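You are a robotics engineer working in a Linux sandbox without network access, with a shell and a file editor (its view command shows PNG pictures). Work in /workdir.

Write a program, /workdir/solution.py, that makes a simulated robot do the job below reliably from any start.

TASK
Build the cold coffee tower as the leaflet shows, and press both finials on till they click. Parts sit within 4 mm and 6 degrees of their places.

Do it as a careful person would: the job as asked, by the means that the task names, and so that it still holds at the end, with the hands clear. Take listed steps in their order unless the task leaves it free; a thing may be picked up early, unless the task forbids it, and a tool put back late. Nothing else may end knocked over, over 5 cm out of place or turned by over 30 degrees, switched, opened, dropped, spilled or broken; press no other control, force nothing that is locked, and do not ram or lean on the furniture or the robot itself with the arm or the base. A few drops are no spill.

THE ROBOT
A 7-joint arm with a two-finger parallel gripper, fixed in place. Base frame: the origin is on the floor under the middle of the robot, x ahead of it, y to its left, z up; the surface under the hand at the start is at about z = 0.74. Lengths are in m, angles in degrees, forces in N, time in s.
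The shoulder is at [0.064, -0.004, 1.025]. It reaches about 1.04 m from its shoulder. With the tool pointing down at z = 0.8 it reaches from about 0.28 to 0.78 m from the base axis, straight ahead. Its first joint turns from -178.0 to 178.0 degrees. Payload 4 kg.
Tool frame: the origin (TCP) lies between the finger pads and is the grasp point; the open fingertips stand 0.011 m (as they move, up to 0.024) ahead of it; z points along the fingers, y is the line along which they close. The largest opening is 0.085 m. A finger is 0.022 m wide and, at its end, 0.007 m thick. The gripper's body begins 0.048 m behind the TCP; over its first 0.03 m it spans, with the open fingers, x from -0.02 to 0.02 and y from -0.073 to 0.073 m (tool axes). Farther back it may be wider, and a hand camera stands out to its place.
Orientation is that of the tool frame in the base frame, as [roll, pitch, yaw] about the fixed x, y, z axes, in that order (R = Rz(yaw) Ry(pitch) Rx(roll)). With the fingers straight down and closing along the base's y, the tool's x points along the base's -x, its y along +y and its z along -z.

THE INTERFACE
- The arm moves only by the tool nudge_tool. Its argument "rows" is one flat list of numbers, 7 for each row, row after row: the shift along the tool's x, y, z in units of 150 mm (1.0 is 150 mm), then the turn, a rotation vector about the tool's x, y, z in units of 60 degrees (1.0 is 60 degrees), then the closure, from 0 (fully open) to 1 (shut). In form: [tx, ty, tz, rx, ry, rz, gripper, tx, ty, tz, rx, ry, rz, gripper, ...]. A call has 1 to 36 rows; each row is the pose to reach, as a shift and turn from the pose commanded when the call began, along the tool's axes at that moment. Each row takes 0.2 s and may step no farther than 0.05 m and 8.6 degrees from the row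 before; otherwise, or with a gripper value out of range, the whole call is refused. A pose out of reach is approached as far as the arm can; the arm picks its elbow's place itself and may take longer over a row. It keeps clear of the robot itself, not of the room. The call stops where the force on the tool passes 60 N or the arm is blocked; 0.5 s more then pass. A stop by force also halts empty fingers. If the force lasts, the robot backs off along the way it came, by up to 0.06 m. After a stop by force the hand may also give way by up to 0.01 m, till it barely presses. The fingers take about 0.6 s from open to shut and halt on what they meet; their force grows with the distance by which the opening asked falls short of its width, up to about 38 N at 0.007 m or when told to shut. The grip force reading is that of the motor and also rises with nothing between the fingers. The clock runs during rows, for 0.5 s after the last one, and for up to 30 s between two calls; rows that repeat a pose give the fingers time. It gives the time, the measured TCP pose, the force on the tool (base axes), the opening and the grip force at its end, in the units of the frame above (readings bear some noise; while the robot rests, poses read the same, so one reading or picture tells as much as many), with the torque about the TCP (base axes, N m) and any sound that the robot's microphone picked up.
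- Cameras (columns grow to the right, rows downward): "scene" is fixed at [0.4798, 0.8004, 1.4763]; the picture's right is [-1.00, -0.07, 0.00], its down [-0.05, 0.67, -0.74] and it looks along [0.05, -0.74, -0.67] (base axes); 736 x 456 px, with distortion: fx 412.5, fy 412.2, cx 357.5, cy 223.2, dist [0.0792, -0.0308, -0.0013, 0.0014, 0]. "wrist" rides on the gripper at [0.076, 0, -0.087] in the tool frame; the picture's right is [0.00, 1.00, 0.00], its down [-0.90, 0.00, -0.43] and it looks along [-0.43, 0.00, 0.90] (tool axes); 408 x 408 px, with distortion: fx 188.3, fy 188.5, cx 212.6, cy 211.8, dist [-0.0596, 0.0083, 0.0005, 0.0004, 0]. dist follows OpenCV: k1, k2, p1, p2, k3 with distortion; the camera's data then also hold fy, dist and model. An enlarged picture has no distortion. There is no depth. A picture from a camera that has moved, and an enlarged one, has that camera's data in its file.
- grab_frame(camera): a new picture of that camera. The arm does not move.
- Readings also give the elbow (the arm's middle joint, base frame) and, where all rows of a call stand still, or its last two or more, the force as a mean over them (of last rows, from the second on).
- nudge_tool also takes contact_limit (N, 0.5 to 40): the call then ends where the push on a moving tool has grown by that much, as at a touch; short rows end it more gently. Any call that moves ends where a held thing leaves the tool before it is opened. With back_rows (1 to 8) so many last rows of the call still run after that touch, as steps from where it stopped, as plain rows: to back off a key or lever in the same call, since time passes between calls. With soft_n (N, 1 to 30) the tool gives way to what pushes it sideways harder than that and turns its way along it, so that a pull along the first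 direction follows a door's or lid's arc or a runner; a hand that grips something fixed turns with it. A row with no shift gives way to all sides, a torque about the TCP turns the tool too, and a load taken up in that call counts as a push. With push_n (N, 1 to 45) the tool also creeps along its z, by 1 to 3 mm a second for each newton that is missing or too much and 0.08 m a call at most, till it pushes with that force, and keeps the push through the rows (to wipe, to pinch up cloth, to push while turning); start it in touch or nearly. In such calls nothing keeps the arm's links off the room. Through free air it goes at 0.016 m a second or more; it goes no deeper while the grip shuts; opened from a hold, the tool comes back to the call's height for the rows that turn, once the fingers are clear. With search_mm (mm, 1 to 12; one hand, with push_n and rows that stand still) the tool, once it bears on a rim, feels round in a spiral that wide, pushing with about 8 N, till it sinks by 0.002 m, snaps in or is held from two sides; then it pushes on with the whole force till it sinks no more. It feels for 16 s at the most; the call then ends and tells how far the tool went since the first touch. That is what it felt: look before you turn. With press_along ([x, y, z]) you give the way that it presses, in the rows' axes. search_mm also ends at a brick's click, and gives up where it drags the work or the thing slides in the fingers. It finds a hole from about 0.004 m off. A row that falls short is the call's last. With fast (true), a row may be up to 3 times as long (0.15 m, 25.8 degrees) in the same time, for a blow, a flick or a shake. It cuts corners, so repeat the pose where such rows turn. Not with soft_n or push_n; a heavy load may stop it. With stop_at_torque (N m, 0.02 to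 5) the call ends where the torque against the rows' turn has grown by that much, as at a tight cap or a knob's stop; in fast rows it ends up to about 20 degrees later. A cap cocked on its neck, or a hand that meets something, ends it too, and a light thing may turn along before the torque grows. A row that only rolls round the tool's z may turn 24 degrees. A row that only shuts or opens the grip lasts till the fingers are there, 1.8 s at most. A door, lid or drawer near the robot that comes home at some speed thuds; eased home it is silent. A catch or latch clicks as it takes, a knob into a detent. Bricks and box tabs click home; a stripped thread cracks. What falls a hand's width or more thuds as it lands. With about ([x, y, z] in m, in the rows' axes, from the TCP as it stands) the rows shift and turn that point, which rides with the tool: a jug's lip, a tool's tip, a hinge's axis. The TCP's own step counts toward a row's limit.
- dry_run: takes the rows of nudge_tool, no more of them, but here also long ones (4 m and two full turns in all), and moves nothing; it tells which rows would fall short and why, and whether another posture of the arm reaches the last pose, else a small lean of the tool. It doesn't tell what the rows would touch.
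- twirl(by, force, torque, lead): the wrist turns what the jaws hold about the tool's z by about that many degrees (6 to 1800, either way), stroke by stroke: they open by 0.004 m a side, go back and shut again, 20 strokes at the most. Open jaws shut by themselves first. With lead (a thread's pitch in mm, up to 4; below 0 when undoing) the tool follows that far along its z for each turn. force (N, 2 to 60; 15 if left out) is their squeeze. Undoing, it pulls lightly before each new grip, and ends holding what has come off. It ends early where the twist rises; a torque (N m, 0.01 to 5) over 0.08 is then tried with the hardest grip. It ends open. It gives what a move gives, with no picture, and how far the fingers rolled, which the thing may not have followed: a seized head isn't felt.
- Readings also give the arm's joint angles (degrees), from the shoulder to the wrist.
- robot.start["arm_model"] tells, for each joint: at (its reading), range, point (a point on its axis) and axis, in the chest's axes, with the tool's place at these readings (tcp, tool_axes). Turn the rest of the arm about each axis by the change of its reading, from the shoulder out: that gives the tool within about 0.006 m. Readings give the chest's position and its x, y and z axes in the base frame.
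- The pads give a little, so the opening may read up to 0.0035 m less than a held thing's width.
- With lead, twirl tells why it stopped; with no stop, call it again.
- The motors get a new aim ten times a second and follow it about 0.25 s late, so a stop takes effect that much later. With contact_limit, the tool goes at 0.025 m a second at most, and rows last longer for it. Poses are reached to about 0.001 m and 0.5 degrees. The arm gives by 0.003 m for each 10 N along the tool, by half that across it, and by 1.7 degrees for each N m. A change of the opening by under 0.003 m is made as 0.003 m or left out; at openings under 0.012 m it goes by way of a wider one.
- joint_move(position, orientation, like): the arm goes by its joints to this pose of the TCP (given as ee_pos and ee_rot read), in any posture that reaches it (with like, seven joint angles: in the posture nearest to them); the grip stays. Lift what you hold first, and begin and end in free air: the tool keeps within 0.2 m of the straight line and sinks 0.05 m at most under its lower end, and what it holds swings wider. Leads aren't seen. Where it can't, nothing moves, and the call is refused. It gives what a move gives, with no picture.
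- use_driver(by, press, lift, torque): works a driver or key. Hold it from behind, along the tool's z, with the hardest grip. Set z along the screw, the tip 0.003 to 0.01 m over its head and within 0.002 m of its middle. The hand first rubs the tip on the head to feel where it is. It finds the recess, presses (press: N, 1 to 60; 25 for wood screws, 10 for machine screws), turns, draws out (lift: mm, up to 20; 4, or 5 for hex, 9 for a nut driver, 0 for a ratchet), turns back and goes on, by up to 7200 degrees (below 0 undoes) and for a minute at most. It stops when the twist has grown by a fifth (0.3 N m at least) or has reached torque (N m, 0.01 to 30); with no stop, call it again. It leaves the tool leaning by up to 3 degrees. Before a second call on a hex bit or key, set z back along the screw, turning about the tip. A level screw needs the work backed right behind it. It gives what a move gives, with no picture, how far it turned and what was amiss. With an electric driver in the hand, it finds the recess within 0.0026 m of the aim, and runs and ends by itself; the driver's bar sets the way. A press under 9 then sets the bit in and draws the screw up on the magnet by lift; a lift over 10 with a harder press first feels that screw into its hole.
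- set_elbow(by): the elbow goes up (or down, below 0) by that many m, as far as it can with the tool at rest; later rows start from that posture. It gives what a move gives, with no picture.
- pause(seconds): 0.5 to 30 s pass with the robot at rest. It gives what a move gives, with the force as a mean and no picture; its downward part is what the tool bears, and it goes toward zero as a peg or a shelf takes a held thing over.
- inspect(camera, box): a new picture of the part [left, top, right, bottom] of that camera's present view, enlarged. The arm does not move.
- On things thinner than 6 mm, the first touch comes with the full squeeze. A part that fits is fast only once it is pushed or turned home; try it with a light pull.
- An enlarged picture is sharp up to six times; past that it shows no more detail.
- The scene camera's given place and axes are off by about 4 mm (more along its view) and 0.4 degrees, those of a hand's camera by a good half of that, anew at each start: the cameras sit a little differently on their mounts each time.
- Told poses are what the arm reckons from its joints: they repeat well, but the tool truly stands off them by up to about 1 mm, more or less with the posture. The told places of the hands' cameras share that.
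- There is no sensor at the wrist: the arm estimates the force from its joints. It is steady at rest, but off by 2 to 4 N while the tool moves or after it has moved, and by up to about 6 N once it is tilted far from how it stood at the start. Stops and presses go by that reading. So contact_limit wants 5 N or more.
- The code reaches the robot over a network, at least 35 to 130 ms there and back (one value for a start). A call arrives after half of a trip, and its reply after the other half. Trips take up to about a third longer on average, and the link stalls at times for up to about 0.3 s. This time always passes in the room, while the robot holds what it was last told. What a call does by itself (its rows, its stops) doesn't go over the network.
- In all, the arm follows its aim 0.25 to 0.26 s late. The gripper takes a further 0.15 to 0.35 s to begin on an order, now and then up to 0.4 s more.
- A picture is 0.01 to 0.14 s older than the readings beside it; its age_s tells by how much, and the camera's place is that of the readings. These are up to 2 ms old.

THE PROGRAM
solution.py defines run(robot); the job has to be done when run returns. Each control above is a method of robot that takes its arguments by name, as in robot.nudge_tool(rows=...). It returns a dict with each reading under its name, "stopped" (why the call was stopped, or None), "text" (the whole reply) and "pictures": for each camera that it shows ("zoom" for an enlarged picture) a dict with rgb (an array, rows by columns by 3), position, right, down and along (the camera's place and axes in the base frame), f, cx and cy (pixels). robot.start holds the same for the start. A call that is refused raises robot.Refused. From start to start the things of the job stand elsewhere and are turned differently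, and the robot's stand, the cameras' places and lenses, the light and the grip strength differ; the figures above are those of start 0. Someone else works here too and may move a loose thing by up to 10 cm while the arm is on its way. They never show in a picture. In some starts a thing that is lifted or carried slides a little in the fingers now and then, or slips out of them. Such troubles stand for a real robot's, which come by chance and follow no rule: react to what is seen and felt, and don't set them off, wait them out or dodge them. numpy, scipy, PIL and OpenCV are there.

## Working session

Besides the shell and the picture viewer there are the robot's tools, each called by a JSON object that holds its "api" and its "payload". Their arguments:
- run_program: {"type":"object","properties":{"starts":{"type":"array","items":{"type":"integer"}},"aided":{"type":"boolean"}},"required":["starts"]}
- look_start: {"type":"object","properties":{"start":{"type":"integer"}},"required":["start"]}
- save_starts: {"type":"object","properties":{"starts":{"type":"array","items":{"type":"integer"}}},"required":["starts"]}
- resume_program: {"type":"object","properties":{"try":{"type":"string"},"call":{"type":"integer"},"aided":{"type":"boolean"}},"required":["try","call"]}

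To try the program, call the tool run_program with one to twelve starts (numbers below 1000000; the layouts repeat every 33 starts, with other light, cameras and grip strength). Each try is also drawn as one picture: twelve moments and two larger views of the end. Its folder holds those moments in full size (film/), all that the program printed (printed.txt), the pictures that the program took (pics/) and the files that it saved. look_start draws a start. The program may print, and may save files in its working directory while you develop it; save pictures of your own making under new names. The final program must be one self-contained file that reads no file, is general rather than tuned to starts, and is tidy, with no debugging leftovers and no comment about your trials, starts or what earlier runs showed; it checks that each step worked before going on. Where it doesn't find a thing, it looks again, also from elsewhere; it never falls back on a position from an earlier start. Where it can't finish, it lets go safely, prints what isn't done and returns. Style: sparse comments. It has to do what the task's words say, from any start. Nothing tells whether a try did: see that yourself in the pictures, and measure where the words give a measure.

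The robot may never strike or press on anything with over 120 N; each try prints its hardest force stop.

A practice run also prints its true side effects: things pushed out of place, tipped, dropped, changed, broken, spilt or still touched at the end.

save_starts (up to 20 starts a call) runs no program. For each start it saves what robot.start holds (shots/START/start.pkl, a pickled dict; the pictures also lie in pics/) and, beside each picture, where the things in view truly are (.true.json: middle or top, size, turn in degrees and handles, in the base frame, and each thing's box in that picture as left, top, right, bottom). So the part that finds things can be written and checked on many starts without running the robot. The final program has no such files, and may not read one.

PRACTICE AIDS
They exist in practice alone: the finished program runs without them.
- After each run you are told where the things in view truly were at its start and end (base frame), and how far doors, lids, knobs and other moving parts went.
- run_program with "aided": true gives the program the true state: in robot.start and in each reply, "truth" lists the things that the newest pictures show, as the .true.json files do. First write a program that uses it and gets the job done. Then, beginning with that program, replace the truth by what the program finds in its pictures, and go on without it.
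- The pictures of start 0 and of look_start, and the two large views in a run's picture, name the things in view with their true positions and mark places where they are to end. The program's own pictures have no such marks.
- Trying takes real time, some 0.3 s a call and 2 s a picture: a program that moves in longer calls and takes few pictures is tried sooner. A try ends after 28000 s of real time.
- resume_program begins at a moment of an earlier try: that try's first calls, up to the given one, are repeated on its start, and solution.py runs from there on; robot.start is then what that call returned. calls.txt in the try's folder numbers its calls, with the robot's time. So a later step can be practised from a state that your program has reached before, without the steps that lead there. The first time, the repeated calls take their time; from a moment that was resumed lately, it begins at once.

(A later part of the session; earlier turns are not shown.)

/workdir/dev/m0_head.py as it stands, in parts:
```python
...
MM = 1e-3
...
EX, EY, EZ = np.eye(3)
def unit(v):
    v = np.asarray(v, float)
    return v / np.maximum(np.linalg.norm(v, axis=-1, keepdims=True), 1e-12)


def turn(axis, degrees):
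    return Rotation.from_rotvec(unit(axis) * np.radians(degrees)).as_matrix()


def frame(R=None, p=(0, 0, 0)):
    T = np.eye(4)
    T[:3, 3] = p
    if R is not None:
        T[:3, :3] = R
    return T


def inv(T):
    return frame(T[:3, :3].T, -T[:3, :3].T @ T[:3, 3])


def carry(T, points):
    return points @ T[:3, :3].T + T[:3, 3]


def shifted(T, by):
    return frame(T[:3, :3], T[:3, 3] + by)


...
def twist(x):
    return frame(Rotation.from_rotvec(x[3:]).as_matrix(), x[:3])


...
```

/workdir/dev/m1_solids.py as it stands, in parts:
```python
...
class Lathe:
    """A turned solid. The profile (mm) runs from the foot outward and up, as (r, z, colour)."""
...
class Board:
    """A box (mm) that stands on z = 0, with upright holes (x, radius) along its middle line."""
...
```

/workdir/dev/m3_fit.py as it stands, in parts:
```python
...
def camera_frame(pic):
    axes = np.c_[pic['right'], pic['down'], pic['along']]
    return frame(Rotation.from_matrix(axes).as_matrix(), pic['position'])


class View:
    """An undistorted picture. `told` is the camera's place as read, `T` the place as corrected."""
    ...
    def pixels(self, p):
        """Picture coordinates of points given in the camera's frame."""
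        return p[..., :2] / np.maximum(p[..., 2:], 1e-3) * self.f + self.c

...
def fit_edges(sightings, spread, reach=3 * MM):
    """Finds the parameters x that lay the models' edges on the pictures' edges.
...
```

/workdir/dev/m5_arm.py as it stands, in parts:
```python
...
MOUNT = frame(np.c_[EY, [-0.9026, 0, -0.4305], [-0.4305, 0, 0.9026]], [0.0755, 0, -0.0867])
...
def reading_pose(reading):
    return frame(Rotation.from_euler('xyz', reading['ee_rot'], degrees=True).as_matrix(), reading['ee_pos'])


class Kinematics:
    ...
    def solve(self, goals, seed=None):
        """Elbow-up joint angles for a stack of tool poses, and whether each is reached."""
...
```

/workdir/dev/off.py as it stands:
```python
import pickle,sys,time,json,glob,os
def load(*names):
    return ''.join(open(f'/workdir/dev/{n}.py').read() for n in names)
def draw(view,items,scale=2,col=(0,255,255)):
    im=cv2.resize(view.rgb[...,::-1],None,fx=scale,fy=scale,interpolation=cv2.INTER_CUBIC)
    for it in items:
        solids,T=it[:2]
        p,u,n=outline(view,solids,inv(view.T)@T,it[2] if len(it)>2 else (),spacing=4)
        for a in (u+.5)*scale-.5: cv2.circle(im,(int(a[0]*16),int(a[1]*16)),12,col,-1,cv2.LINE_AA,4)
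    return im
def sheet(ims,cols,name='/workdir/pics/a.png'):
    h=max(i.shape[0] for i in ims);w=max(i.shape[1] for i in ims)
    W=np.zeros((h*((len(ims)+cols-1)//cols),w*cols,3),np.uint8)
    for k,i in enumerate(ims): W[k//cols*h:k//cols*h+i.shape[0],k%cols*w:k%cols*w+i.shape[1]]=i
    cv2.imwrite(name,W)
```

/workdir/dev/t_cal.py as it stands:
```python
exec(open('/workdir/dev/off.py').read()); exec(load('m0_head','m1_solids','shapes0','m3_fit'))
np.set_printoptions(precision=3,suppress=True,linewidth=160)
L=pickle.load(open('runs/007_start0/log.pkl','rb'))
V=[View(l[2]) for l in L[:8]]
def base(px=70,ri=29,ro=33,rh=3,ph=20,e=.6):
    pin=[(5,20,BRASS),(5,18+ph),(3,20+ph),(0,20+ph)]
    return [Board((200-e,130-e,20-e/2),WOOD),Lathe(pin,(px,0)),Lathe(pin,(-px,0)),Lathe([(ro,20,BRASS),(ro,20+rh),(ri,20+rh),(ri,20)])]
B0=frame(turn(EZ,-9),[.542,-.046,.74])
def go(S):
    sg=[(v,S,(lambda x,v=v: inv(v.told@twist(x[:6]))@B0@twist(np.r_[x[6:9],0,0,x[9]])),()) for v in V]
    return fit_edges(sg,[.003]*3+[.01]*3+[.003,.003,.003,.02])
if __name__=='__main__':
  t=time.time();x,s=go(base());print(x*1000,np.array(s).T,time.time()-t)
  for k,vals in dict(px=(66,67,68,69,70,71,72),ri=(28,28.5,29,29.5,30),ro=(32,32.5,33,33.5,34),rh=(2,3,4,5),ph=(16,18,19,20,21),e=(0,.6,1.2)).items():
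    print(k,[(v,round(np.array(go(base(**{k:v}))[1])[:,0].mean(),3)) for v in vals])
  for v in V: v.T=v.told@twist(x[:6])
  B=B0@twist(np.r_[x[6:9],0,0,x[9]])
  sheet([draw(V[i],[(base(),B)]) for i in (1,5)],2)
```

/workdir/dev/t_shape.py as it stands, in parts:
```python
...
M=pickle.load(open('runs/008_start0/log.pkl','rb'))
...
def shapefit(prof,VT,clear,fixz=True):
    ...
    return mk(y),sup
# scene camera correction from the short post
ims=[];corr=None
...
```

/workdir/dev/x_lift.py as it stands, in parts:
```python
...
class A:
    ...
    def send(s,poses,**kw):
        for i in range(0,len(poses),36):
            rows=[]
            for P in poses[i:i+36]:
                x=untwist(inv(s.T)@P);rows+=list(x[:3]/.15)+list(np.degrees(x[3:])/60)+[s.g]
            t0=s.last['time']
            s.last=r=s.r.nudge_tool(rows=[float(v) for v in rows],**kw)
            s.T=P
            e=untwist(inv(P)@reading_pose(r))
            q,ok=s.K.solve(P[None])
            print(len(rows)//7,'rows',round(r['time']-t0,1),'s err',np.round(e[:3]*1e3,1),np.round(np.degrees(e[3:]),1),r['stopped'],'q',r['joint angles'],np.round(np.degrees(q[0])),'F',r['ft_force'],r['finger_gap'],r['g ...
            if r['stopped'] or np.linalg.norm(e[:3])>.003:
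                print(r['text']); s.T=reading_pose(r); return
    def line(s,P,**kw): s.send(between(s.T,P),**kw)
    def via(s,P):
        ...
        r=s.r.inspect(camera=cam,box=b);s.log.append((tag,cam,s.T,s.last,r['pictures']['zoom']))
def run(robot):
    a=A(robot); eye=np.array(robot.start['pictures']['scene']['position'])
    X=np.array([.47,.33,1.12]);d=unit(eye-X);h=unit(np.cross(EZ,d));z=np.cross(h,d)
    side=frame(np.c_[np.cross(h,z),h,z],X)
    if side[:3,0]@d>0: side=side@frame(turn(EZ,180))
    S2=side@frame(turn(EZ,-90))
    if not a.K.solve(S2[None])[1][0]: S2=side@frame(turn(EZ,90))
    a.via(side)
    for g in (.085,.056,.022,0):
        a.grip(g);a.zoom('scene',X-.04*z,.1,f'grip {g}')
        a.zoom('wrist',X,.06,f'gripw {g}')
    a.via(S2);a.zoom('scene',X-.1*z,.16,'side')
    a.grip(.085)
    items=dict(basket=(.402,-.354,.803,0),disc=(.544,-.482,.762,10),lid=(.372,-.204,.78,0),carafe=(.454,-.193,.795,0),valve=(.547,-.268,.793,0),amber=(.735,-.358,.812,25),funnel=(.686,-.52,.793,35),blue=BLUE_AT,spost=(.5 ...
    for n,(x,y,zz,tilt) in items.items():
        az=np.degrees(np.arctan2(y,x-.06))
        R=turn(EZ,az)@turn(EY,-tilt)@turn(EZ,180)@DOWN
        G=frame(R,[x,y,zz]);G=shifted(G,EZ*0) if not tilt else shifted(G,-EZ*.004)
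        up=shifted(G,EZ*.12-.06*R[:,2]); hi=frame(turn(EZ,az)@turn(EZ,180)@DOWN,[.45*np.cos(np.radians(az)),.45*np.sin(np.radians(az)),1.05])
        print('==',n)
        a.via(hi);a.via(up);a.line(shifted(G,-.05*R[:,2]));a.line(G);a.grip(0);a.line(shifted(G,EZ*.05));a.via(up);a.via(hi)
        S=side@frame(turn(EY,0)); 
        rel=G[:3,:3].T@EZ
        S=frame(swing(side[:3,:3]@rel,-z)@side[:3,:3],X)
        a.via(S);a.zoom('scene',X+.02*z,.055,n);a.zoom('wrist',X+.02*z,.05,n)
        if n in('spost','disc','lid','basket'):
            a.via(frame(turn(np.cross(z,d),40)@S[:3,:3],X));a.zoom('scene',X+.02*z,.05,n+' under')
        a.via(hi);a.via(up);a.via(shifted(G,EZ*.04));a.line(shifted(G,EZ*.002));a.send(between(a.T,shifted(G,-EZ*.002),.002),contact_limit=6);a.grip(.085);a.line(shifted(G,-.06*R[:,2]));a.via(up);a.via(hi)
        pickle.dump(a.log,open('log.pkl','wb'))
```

View /workdir/pics/a.png

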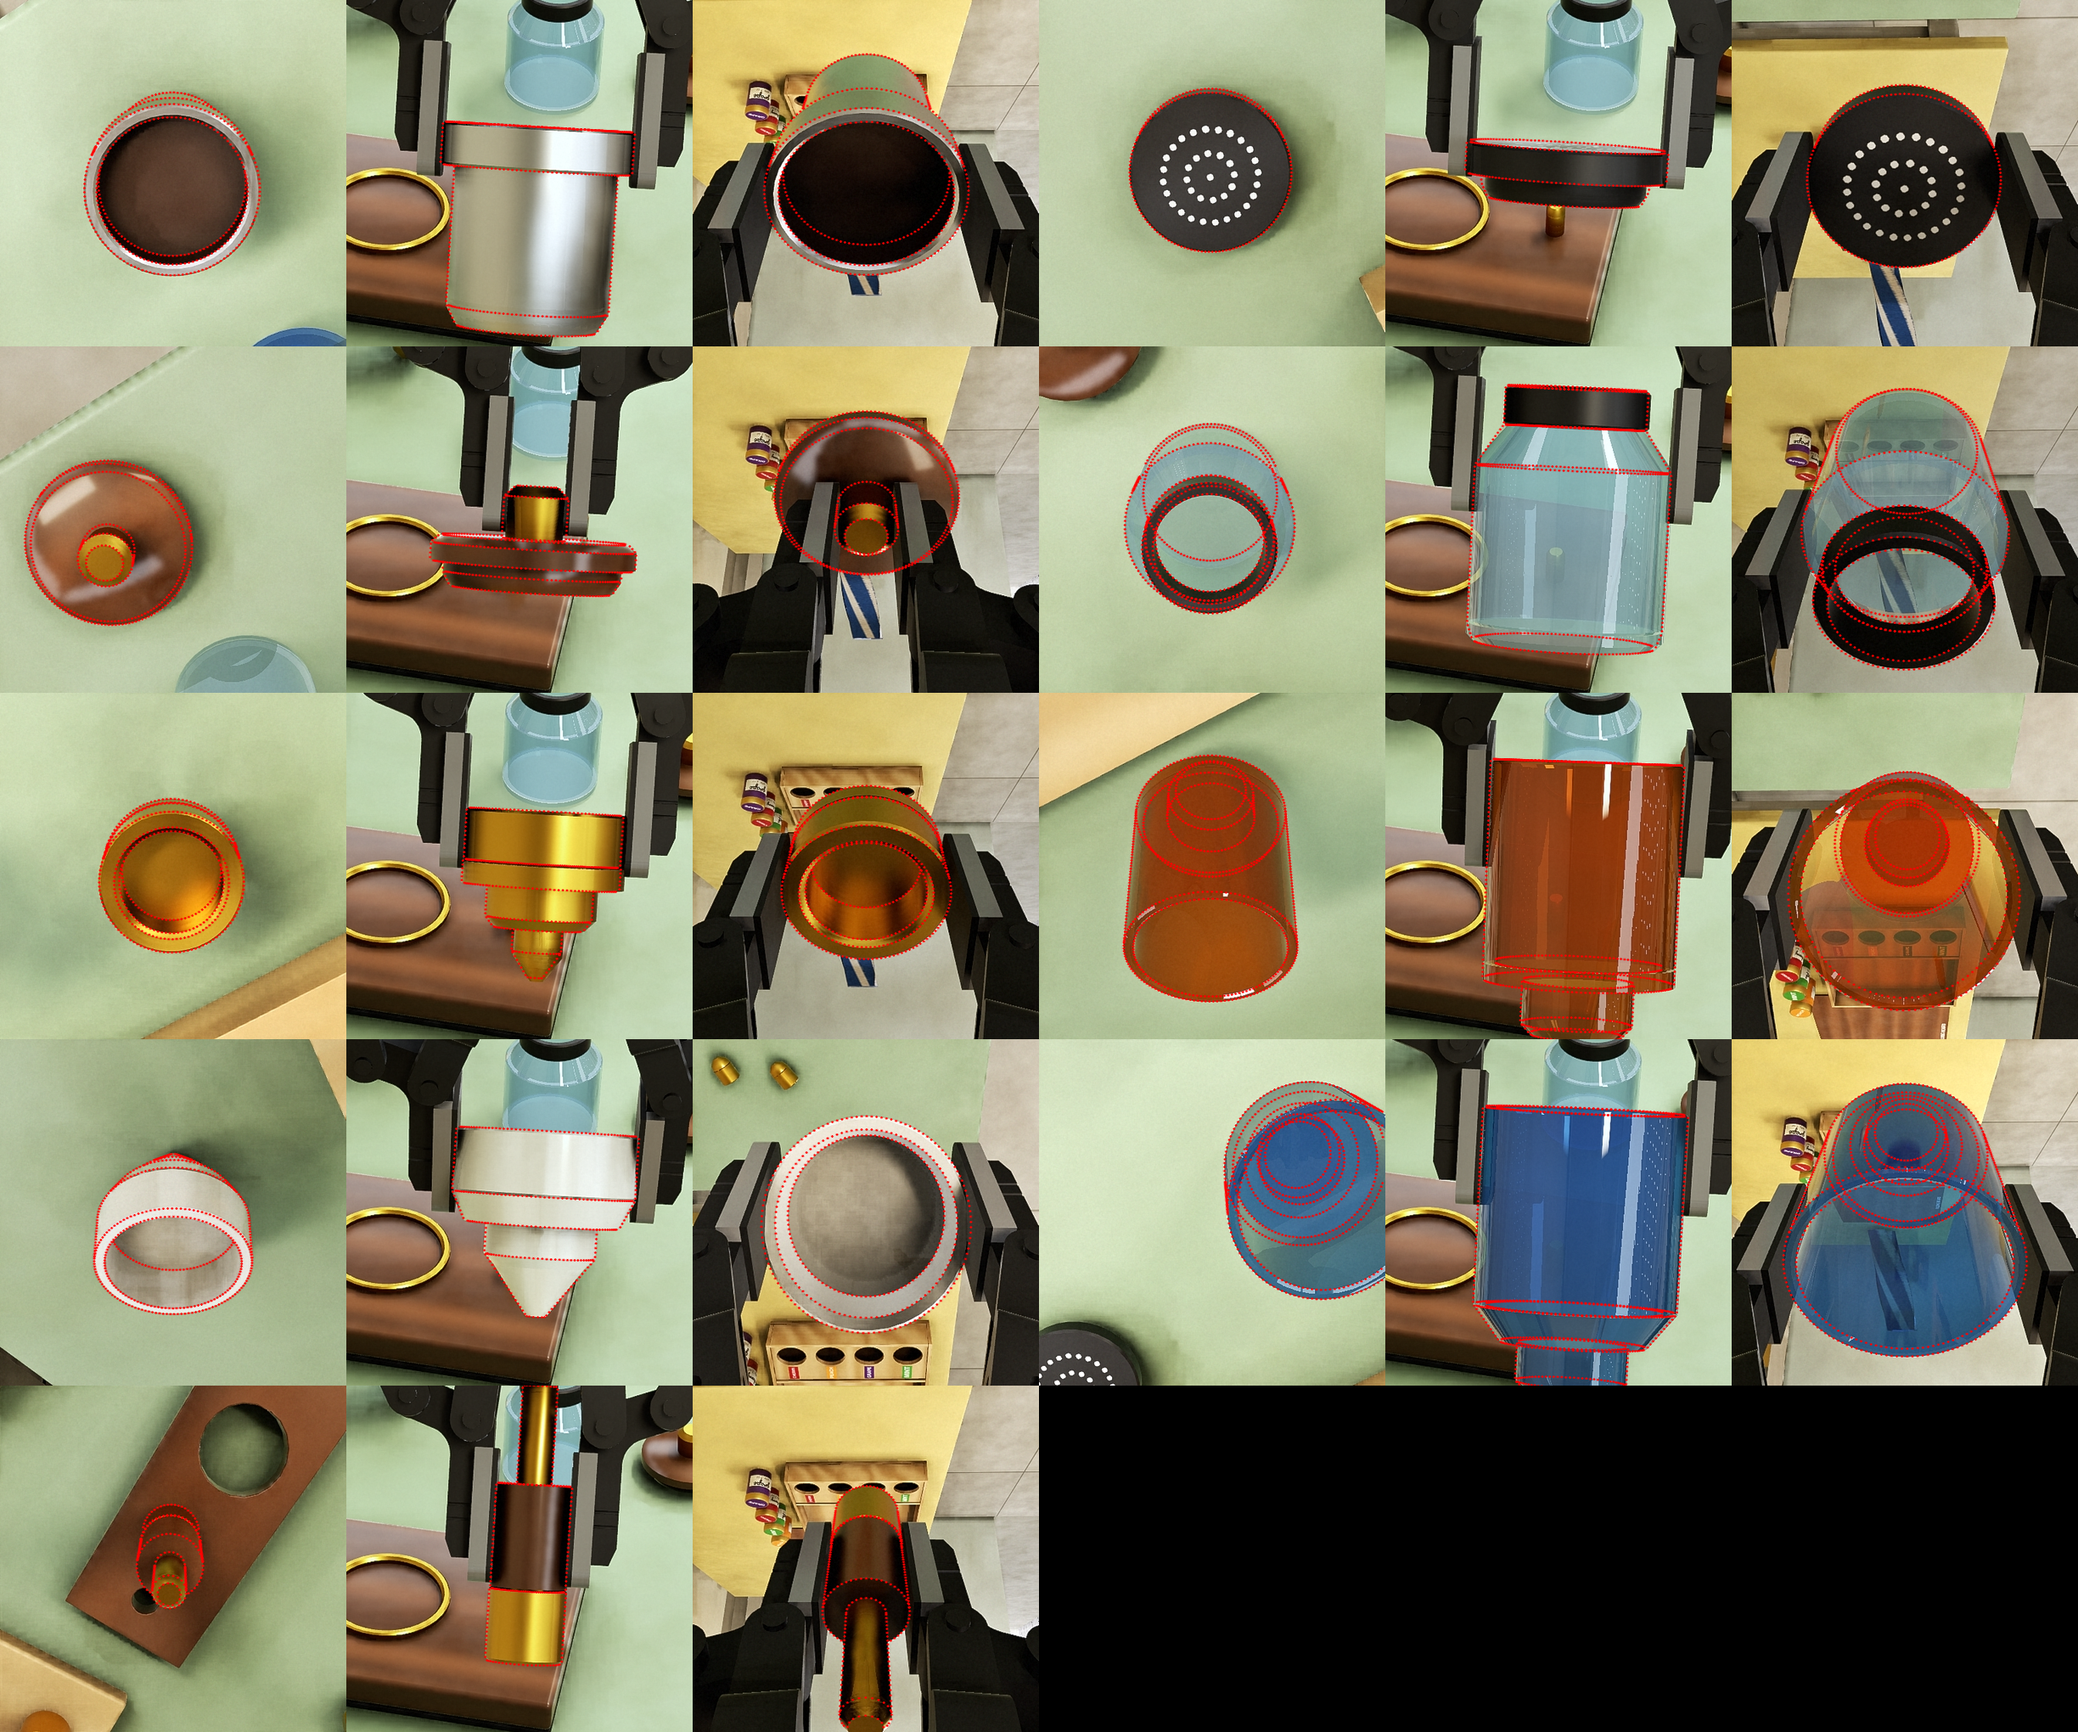

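```bash
cd /workdir; cat > dev/t2.py <<'E'
exec(open('/workdir/dev/t_shape.py').read().split("# scene camera corr")[0])
prof=[(5.5,18,BLACK),(5.5,1.6,BRASS),(7,0),(11,0),(11,21),(10.3,21.1),(10.3,25),(8,30),(4.5,33),(0,33)]
VT=[]
for i,xy in((22,(.625,.47)),(23,(.567,.461)),(24,(.567,.461))):
    v=View(L[i][2],E);best=[]
    u=np.array({22:(150,220),23:(118,222),24:(120,216)}[i]);d=v.T[:3,:3]@np.r_[(u-v.c)/v.f,1];c=v.T[:3,3]+d*(.751-v.T[2,3])/d[2]
    for yaw in range(-80,-30,10):
        T=frame(turn(EZ,yaw)@turn(EY,90),c)@frame(None,[0,0,-.016])
        x,s=fit_edges([(v,[Lathe(prof)],lambda x:inv(v.T)@T@twist(x),())],[.0003,.005,.005,.2,1e-4,1e-4],.003);best.append((s[0][0],T@twist(x)))
    VT.append([v,max(best,key=lambda b:b[0])[1],[.0003,.002,.002,.05,1e-4,1e-4]])
q,sup=shapefit(prof,VT,False);print([(round(float(p[0]),1),round(float(p[1]),1)) for p in q],sup)
ims=[]
for v,T,_ in VT[1:]:
    u=(v.pixels(carry(inv(v.T)@T,np.array([0,0,.016])))*3).astype(int)
    ims.append(draw(v,[([Lathe(q)],T)],3,(0,0,255))[u[1]-250:u[1]+250,u[0]-250:u[0]+250])
def sh(a,b,i,T):
    v=View(L[i][2],E);return fit_edges([(v,[Board((176,56,12),WOOD,[(-70,a),(0,b),(70,a)])],lambda x:inv(v.T)@T@twist(x),())],[.002,.002,.001,1e-4,1e-4,.02])[1][0][0]
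S=[(25,frame(turn(EZ,15),[.498,.133,.74])),(26,frame(turn(EZ,15),[.498,.133,.74])),(20,frame(turn(EZ,-3),[.501,.347,.74])),(21,frame(turn(EZ,-3),[.501,.347,.74]))]
print([(a,round(float(np.mean([sh(a,16,*s) for s in S])),3)) for a in(5.2,5.4,5.6,5.8,6,6.2,6.5)])
print([(a,round(float(np.mean([sh(5.6,a,*s) for s in S])),3)) for a in(15.6,15.8,16,16.2,16.4,16.6,17)])
B=B0@twist(np.r_[x[6:9],0,0,x[9]]) if len(x)>6 else B0
q,sup=shapefit([(34,20,BRASS),(34,25),(31,25),(29.3,23),(29.3,20)],[[View(l[2],E),B0,[.002,.002,.0005,1e-4,1e-4,1e-4]] for l in L[:8]],False);print([(round(float(p[0]),1),round(float(p[1]),1)) for p in q],sup)
sheet(ims,2,'/workdir/pics/b.png')
# gripper on a grid
ims=[]
for i,ax in((0,1),(2,1),(4,1),(8,0)):
    tag,cam,T,r,p=M[i];v=View(p);T=reading_pose(r);s=3 if ax else 2
    a,b=np.meshgrid(np.arange(-90*3,90*3)/s,np.arange(-170*3,40*3)/s+(0 if ax else -15))
    X=np.zeros(a.shape+(3,));X[...,ax]=a*MM;X[...,2]=b*MM
    im=cv2.remap(v.rgb[...,::-1],v.pixels(carry(inv(v.T)@T,X)).astype(np.float32),None,cv2.INTER_LINEAR)
    im=(255*(im/255)**.55).astype(np.uint8)
    for k in range(-300,140,20):
        x=int(k*s+270);y=int((k-(0 if ax else -15))*s+510)
        cv2.line(im,(x,0),(x,630),(0,0,255) if k==0 else (255,128,0),1);cv2.line(im,(0,y),(540,y),(0,0,255) if k==0 else (255,128,0),1)
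        cv2.putText(im,str(k),(x+2,625),0,.35,(0,0,0));cv2.putText(im,str(k),(2,y-2),0,.35,(0,0,0))
    ims.append(im);print(r['finger_gap'])
sheet(ims,4)
E
python3 dev/t2.py
```

```text
[(5.5, 18.0), (5.5, 1.4), (8.5, 0.0), (10.8, 0.0), (10.8, 19.7), (10.2, 19.8), (10.2, 24.1), (6.9, 28.3), (3.6, 30.9), (0.0, 30.9)] [0.531625435172763, 0.4142608058892744, 0.41999246731541146]
[(5.2, 0.46), (5.4, 0.469), (5.6, 0.47), (5.8, 0.46), (6, 0.448), (6.2, 0.435), (6.5, 0.426)]
[(15.6, 0.472), (15.8, 0.472), (16, 0.47), (16.2, 0.492), (16.4, 0.526), (16.6, 0.558), (17, 0.563)]
[(33.9, 22.8), (33.9, 22.8), (29.8, 22.8), (29.8, 22.2), (29.8, 22.8)] [0.663123493792272, 0.7073889154197736, 0.6960127491940792, 0.6776345029790274, 0.6543782678729672, 0.6241997968395063, 0.5906666481303926, 0.5439603805787658]
0.0851
0.056
0.022
0.0
```

View /workdir/pics/a.png

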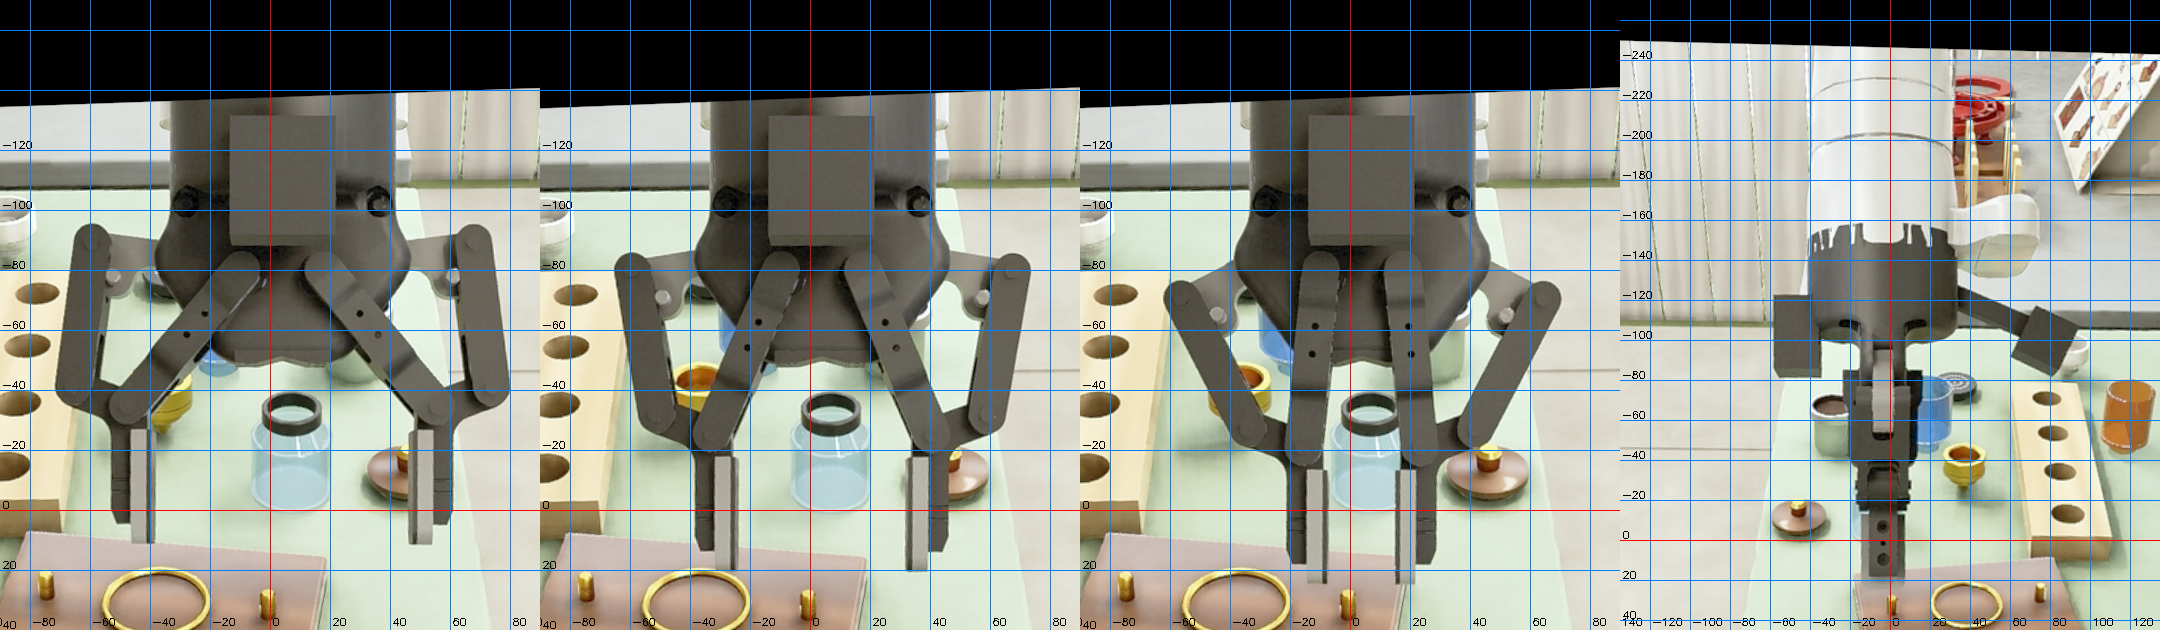

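View /workdir/pics/b.png

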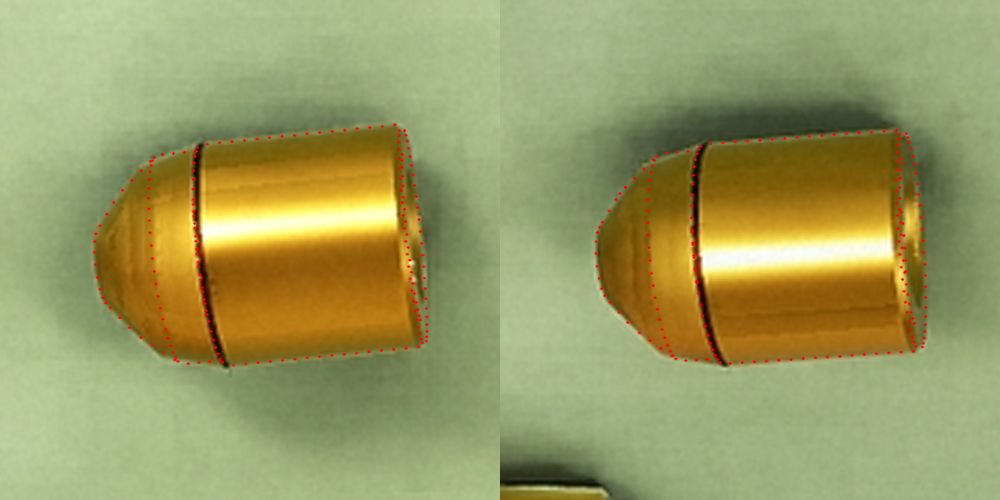

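```bash
cd /workdir
cat > dev/m2_parts.py <<'E'
# ---------------------------------------------------------------- the kit (mm; z = 0 at each part's foot)

GREEN, WOOD, BRASS, PINE, WHITE, BLACK, AQUA, BLUE, AMBER, GROUNDS, STEEL = range(11)
PIN_X = 70


def post(body):
    return [Lathe([(0, 21, BLACK), (5.5, 21), (5.5, 1.5, BRASS), (7, 0), (11, 0), (11, 20, WOOD), (10.8, body),
                   (5, body, BRASS), (5, body + 28), (3.2, body + 30), (0, body + 30)])]


SOLIDS = {
    'base': [Board((199, 129, 19.6), WOOD), Lathe([(34, 20, BRASS), (34, 23), (29.8, 23), (29.8, 20)])]
            + [Lathe([(5, 20, BRASS), (5, 38), (3.2, 40), (0, 40)], (x, 0)) for x in (-PIN_X, PIN_X)],
    'shelf': [Board((176, 56, 12), WOOD, [(-PIN_X, 5.6), (0, 16.8), (PIN_X, 5.6)])],
    'short post': post(50),
    'medium post': post(90),
    'long post': post(115),
    'carafe': [Lathe([(0, 0, AQUA), (26, 0), (27.7, 4), (27.7, 50), (20, 61)], clear=True),
               Lathe([(17, 61, BLACK), (20, 61), (20, 72), (17, 72), (17, 61)])],
    'funnel': [Lathe([(0, 0, WHITE), (2.8, 0), (15.7, 17), (15.7, 26), (22, 26), (25.6, 34), (25.6, 52),
                      (22, 52), (22, 34), (0, 34)])],
    'beaker': [Lathe([(0, 0, AMBER), (13, 0), (15.8, 3), (15.8, 15), (27, 15), (27, 77), (24, 77), (24, 20),
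                      (0, 20)], clear=True)],
    'basket': [Lathe([(0, 0, STEEL), (20, 0), (23.1, 6), (23.1, 45), (27.1, 45), (27.1, 57), (24, 57, GROUNDS),
                      (23.6, 49), (0, 49)])],
    'disc': [Lathe([(0, 0, BLACK), (21, 0), (23.2, 3), (23.2, 6), (27.4, 6), (27.4, 15), (0, 15)])],
    'finial': [Lathe([(0, 19, BLACK), (5.5, 19), (5.5, 1.5, BRASS), (7, 0), (11, 0), (10.9, 20), (9.6, 25),
                      (3.8, 31), (0, 31)])],
    'valve': [Lathe([(0, 0, BRASS), (2.3, 0), (7, 7.5), (7, 14), (13, 14), (15.6, 17), (15.6, 26), (22.6, 26),
                     (22.6, 48), (18, 48), (16.5, 46.5), (16.5, 33), (0, 33)])],
    'flask': [Lathe([(0, 0, BLUE), (13, 0), (15.8, 3), (15.8, 14), (21, 14), (29, 24), (29, 80), (26, 80),
                     (26, 24), (0, 24)], clear=True)],
    'lid': [Lathe([(0, 0, WOOD), (23, 0), (25.2, 3), (25.2, 7), (29, 7), (29, 12), (26.6, 14), (9, 14, BRASS),
                   (9, 26), (6, 29), (0, 29)])],
}
E
cat > dev/t3.py <<'E'
exec(open('/workdir/dev/off.py').read()); exec(load('m0_head','m1_solids','m2_parts','m3_fit','m5_arm'))
import collections
P=collections.defaultdict(list)
for s in range(33):
    for t in json.load(open(f'shots/{s}/pics/000_scene.true.json'))['things']: P[t['name']].append(t['centre'][:2])
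for n,p in P.items():
    p=np.array(p);r=np.hypot(*p.T);az=np.degrees(np.arctan2(p[:,1],p[:,0]));print(n,p.min(0),p.max(0),r.min().round(2),r.max().round(2),az.min().round(),az.max().round())
# overhead mosaics of the scene pictures
ims=[]
for s in (0,1,6,9,10,17,27,28):
    pic=pickle.load(open(f'shots/{s}/start.pkl','rb'))['pictures']['scene']
    y,x=np.meshgrid(np.arange(.9,-.9,-.004),np.arange(1.2,.1,-.004));X=np.stack([x,y,x*0+.74],-1)
    c=carry(inv(camera_frame(pic)),X);u=c[...,:2]/c[...,2:];r2=(u**2).sum(-1,keepdims=True);k=pic['dist'];u=u*(1+k[0]*r2+k[1]*r2**2)*pic['f']+[pic['cx'],pic['cy']]
    im=cv2.remap(pic['rgb'][...,::-1],u.astype(np.float32),None,cv2.INTER_LINEAR)
    for k in range(0,450,50): cv2.line(im,(k+25,0),(k+25,275),(0,0,255),1);cv2.line(im,(0,k),(450,k),(0,0,255),1)
    ims.append(im)
sheet(ims,4)
E
python3 dev/t3.py
```

```text
tower base [ 0.387 -0.127] [0.632 0.101] 0.39 0.64 -15.0 11.0
medium post [0.45  0.117] [0.71  0.434] 0.47 0.77 9.0 36.0
tower shelf [ 0.287 -0.133] [0.66  0.549] 0.31 0.77 -22.0 56.0
short post [ 0.202 -0.221] [0.761 0.527] 0.29 0.82 -25.0 57.0
long post [0.47  0.216] [0.699 0.533] 0.53 0.82 17.0 42.0
small carafe [ 0.237 -0.516] [0.72  0.095] 0.25 0.88 -52.0 17.0
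china funnel [ 0.28 -0.52] [0.846 0.068] 0.28 0.9 -47.0 11.0
amber beaker [ 0.261 -0.587] [0.744 0.104] 0.32 0.85 -50.0 9.0
grounds basket [ 0.273 -0.619] [0.79 0.08] 0.3 0.81 -63.0 7.0
spreader disc [ 0.25  -0.562] [ 0.804 -0.083] 0.3 0.9 -59.0 -10.0
drip valve [ 0.327 -0.653] [ 0.821 -0.069] 0.43 0.88 -54.0 -6.0
```

View /workdir/pics/a.png

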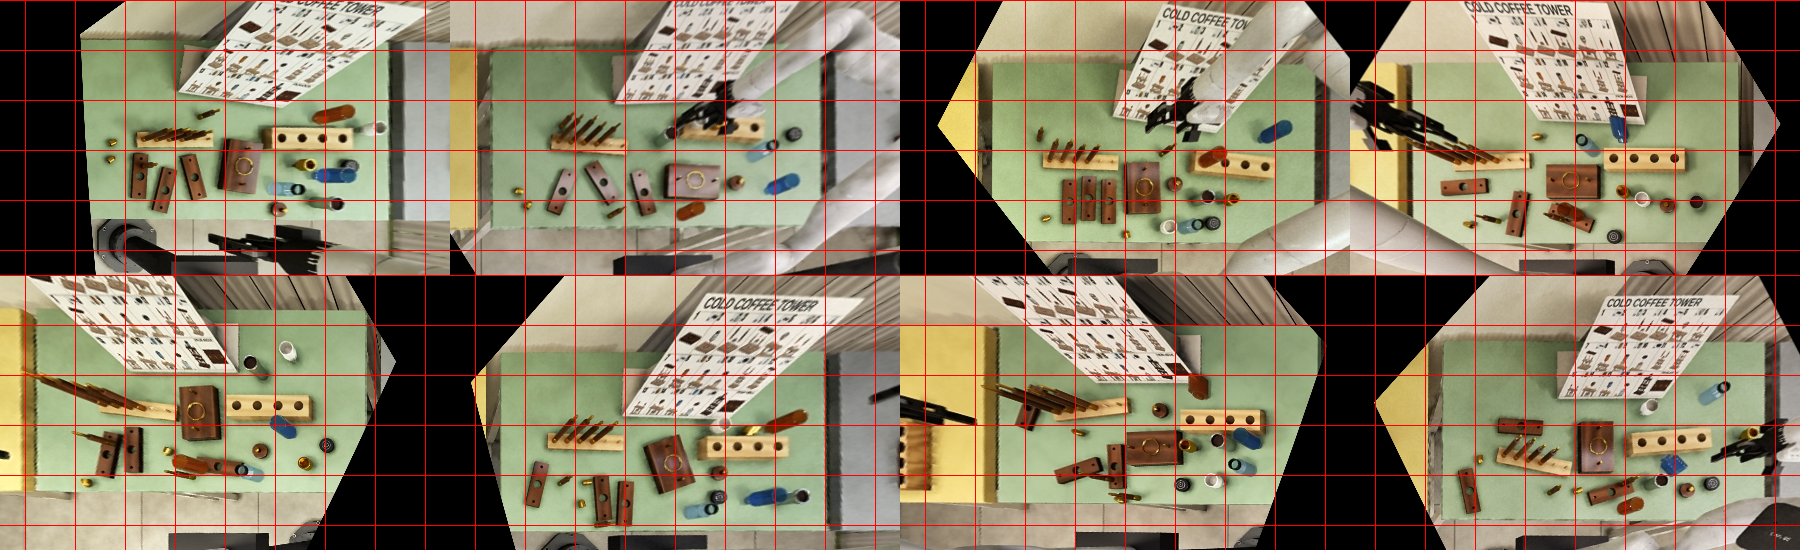

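```bash
cd /workdir; grep -m2 "^stopped in" runs/008_start0/printed.txt; python3 - <<'E'
s=open('dev/x_lift.py').read()
s=s[:s.index('def run(robot)')]
s=s.replace("            print(len(rows)//7","            if 0: print(len(rows)//7")
s+='''
def gaze(eye,direction,heading,lead=16.5):
    z=unit(direction);x=unit(np.cross(z,heading));C=np.c_[x,np.cross(z,x),z]@turn(EX,-lead)
    return frame(C,eye)@inv(MOUNT)
def run(robot):
    a=A(robot);log=[]
    ys=np.linspace(-.53,.53,6)
    if a.T[1,3]>0: ys=ys[::-1]
    st=[gaze([.40,y,1.15],-EZ,EY) for y in ys]+[gaze([.62-.1*abs(y),y,1.15],[.12,0,-1],unit([1,y,0])) for y in ys[::-1]]
    a.line(shifted(a.T,EZ*max(0,1.05-a.T[2,3])))
    for i,P in enumerate(st):
        a.via(P)
        log.append(('survey',a.T,a.last,robot.inspect(camera='wrist',box=[92,20,332,260])['pictures']['zoom']))
        if i==2: log.append(('fingers',a.T,a.last,robot.inspect(camera='wrist',box=[112,170,312,370])['pictures']['zoom']))
    pickle.dump((robot.start,log),open('log.pkl','wb'))
'''
open('dev/x_survey.py','w').write(s)
E
cat dev/m0_head.py dev/m3_fit.py dev/m5_arm.py dev/x_survey.py > solution.py; python3 - <<'E'
import pickle
exec(open('solution.py').read())
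K=Kinematics(pickle.load(open('shots/0/start.pkl','rb')));ys=np.linspace(-.53,.53,6)
st=np.array([gaze([.40,y,1.15],-EZ,EY) for y in ys]+[gaze([.62-.1*abs(y),y,1.15],[.12,0,-1],unit([1,y,0])) for y in ys[::-1]])
q,ok=K.solve(st);print(np.c_[np.degrees(q).round(),ok,st[:,:3,3].round(2)])
E
```

```text
stopped in row 4: the force on the tool changed by as much as was asked; the commanded pose now lies on the row's line, as far along as the tool got
stopped in row 3: the force on the tool changed by as much as was asked; the commanded pose now lies on the row's line, as far along as the tool got
[[-6.30e+01  7.60e+01  4.00e+00  1.20e+01 -9.00e+00  1.13e+02  1.46e+02
   0.00e+00  4.00e-01 -5.90e-01  1.05e+00]
 [-5.20e+01  3.40e+01 -0.00e+00  6.00e+01 -5.00e+00  9.40e+01  1.41e+02
   1.00e+00  4.00e-01 -3.80e-01  1.05e+00]
 [-3.30e+01  1.30e+01 -0.00e+00  9.10e+01 -8.00e+00  8.10e+01  1.24e+02
   1.00e+00  4.00e-01 -1.70e-01  1.05e+00]
 [-1.00e+00  5.00e+00 -0.00e+00  1.01e+02 -9.00e+00  7.40e+01  9.30e+01
   1.00e+00  4.00e-01  4.00e-02  1.05e+00]
 [ 3.10e+01  1.30e+01 -0.00e+00  9.10e+01 -8.00e+00  7.10e+01  6.10e+01
   1.00e+00  4.00e-01  2.60e-01  1.05e+00]
 [ 5.10e+01  3.30e+01 -0.00e+00  6.10e+01 -6.00e+00  7.90e+01  4.00e+01
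   1.00e+00  4.00e-01  4.70e-01  1.05e+00]
 [ 5.10e+01  4.60e+01  1.00e+00  3.90e+01  8.00e+00  8.20e+01 -2.30e+01
   1.00e+00  5.30e-01  5.00e-01  1.05e+00]
 [ 3.60e+01  2.60e+01  0.00e+00  7.50e+01  7.00e+00  6.50e+01 -1.90e+01
   1.00e+00  5.40e-01  3.00e-01  1.05e+00]
 [ 1.30e+01  1.70e+01  0.00e+00  8.80e+01  3.00e+00  5.90e+01 -8.00e+00
   1.00e+00  5.60e-01  1.00e-01  1.05e+00]
 [-1.30e+01  1.70e+01 -0.00e+00  8.80e+01 -3.00e+00  5.90e+01  8.00e+00
   1.00e+00  5.60e-01 -1.00e-01  1.05e+00]
 [-3.60e+01  2.60e+01 -0.00e+00  7.50e+01 -7.00e+00  6.50e+01  2.00e+01
   1.00e+00  5.40e-01 -3.00e-01  1.05e+00]
 [-5.10e+01  4.60e+01 -1.00e+00  3.90e+01 -8.00e+00  8.20e+01  2.30e+01
   1.00e+00  5.30e-01 -5.00e-01  1.05e+00]]
```

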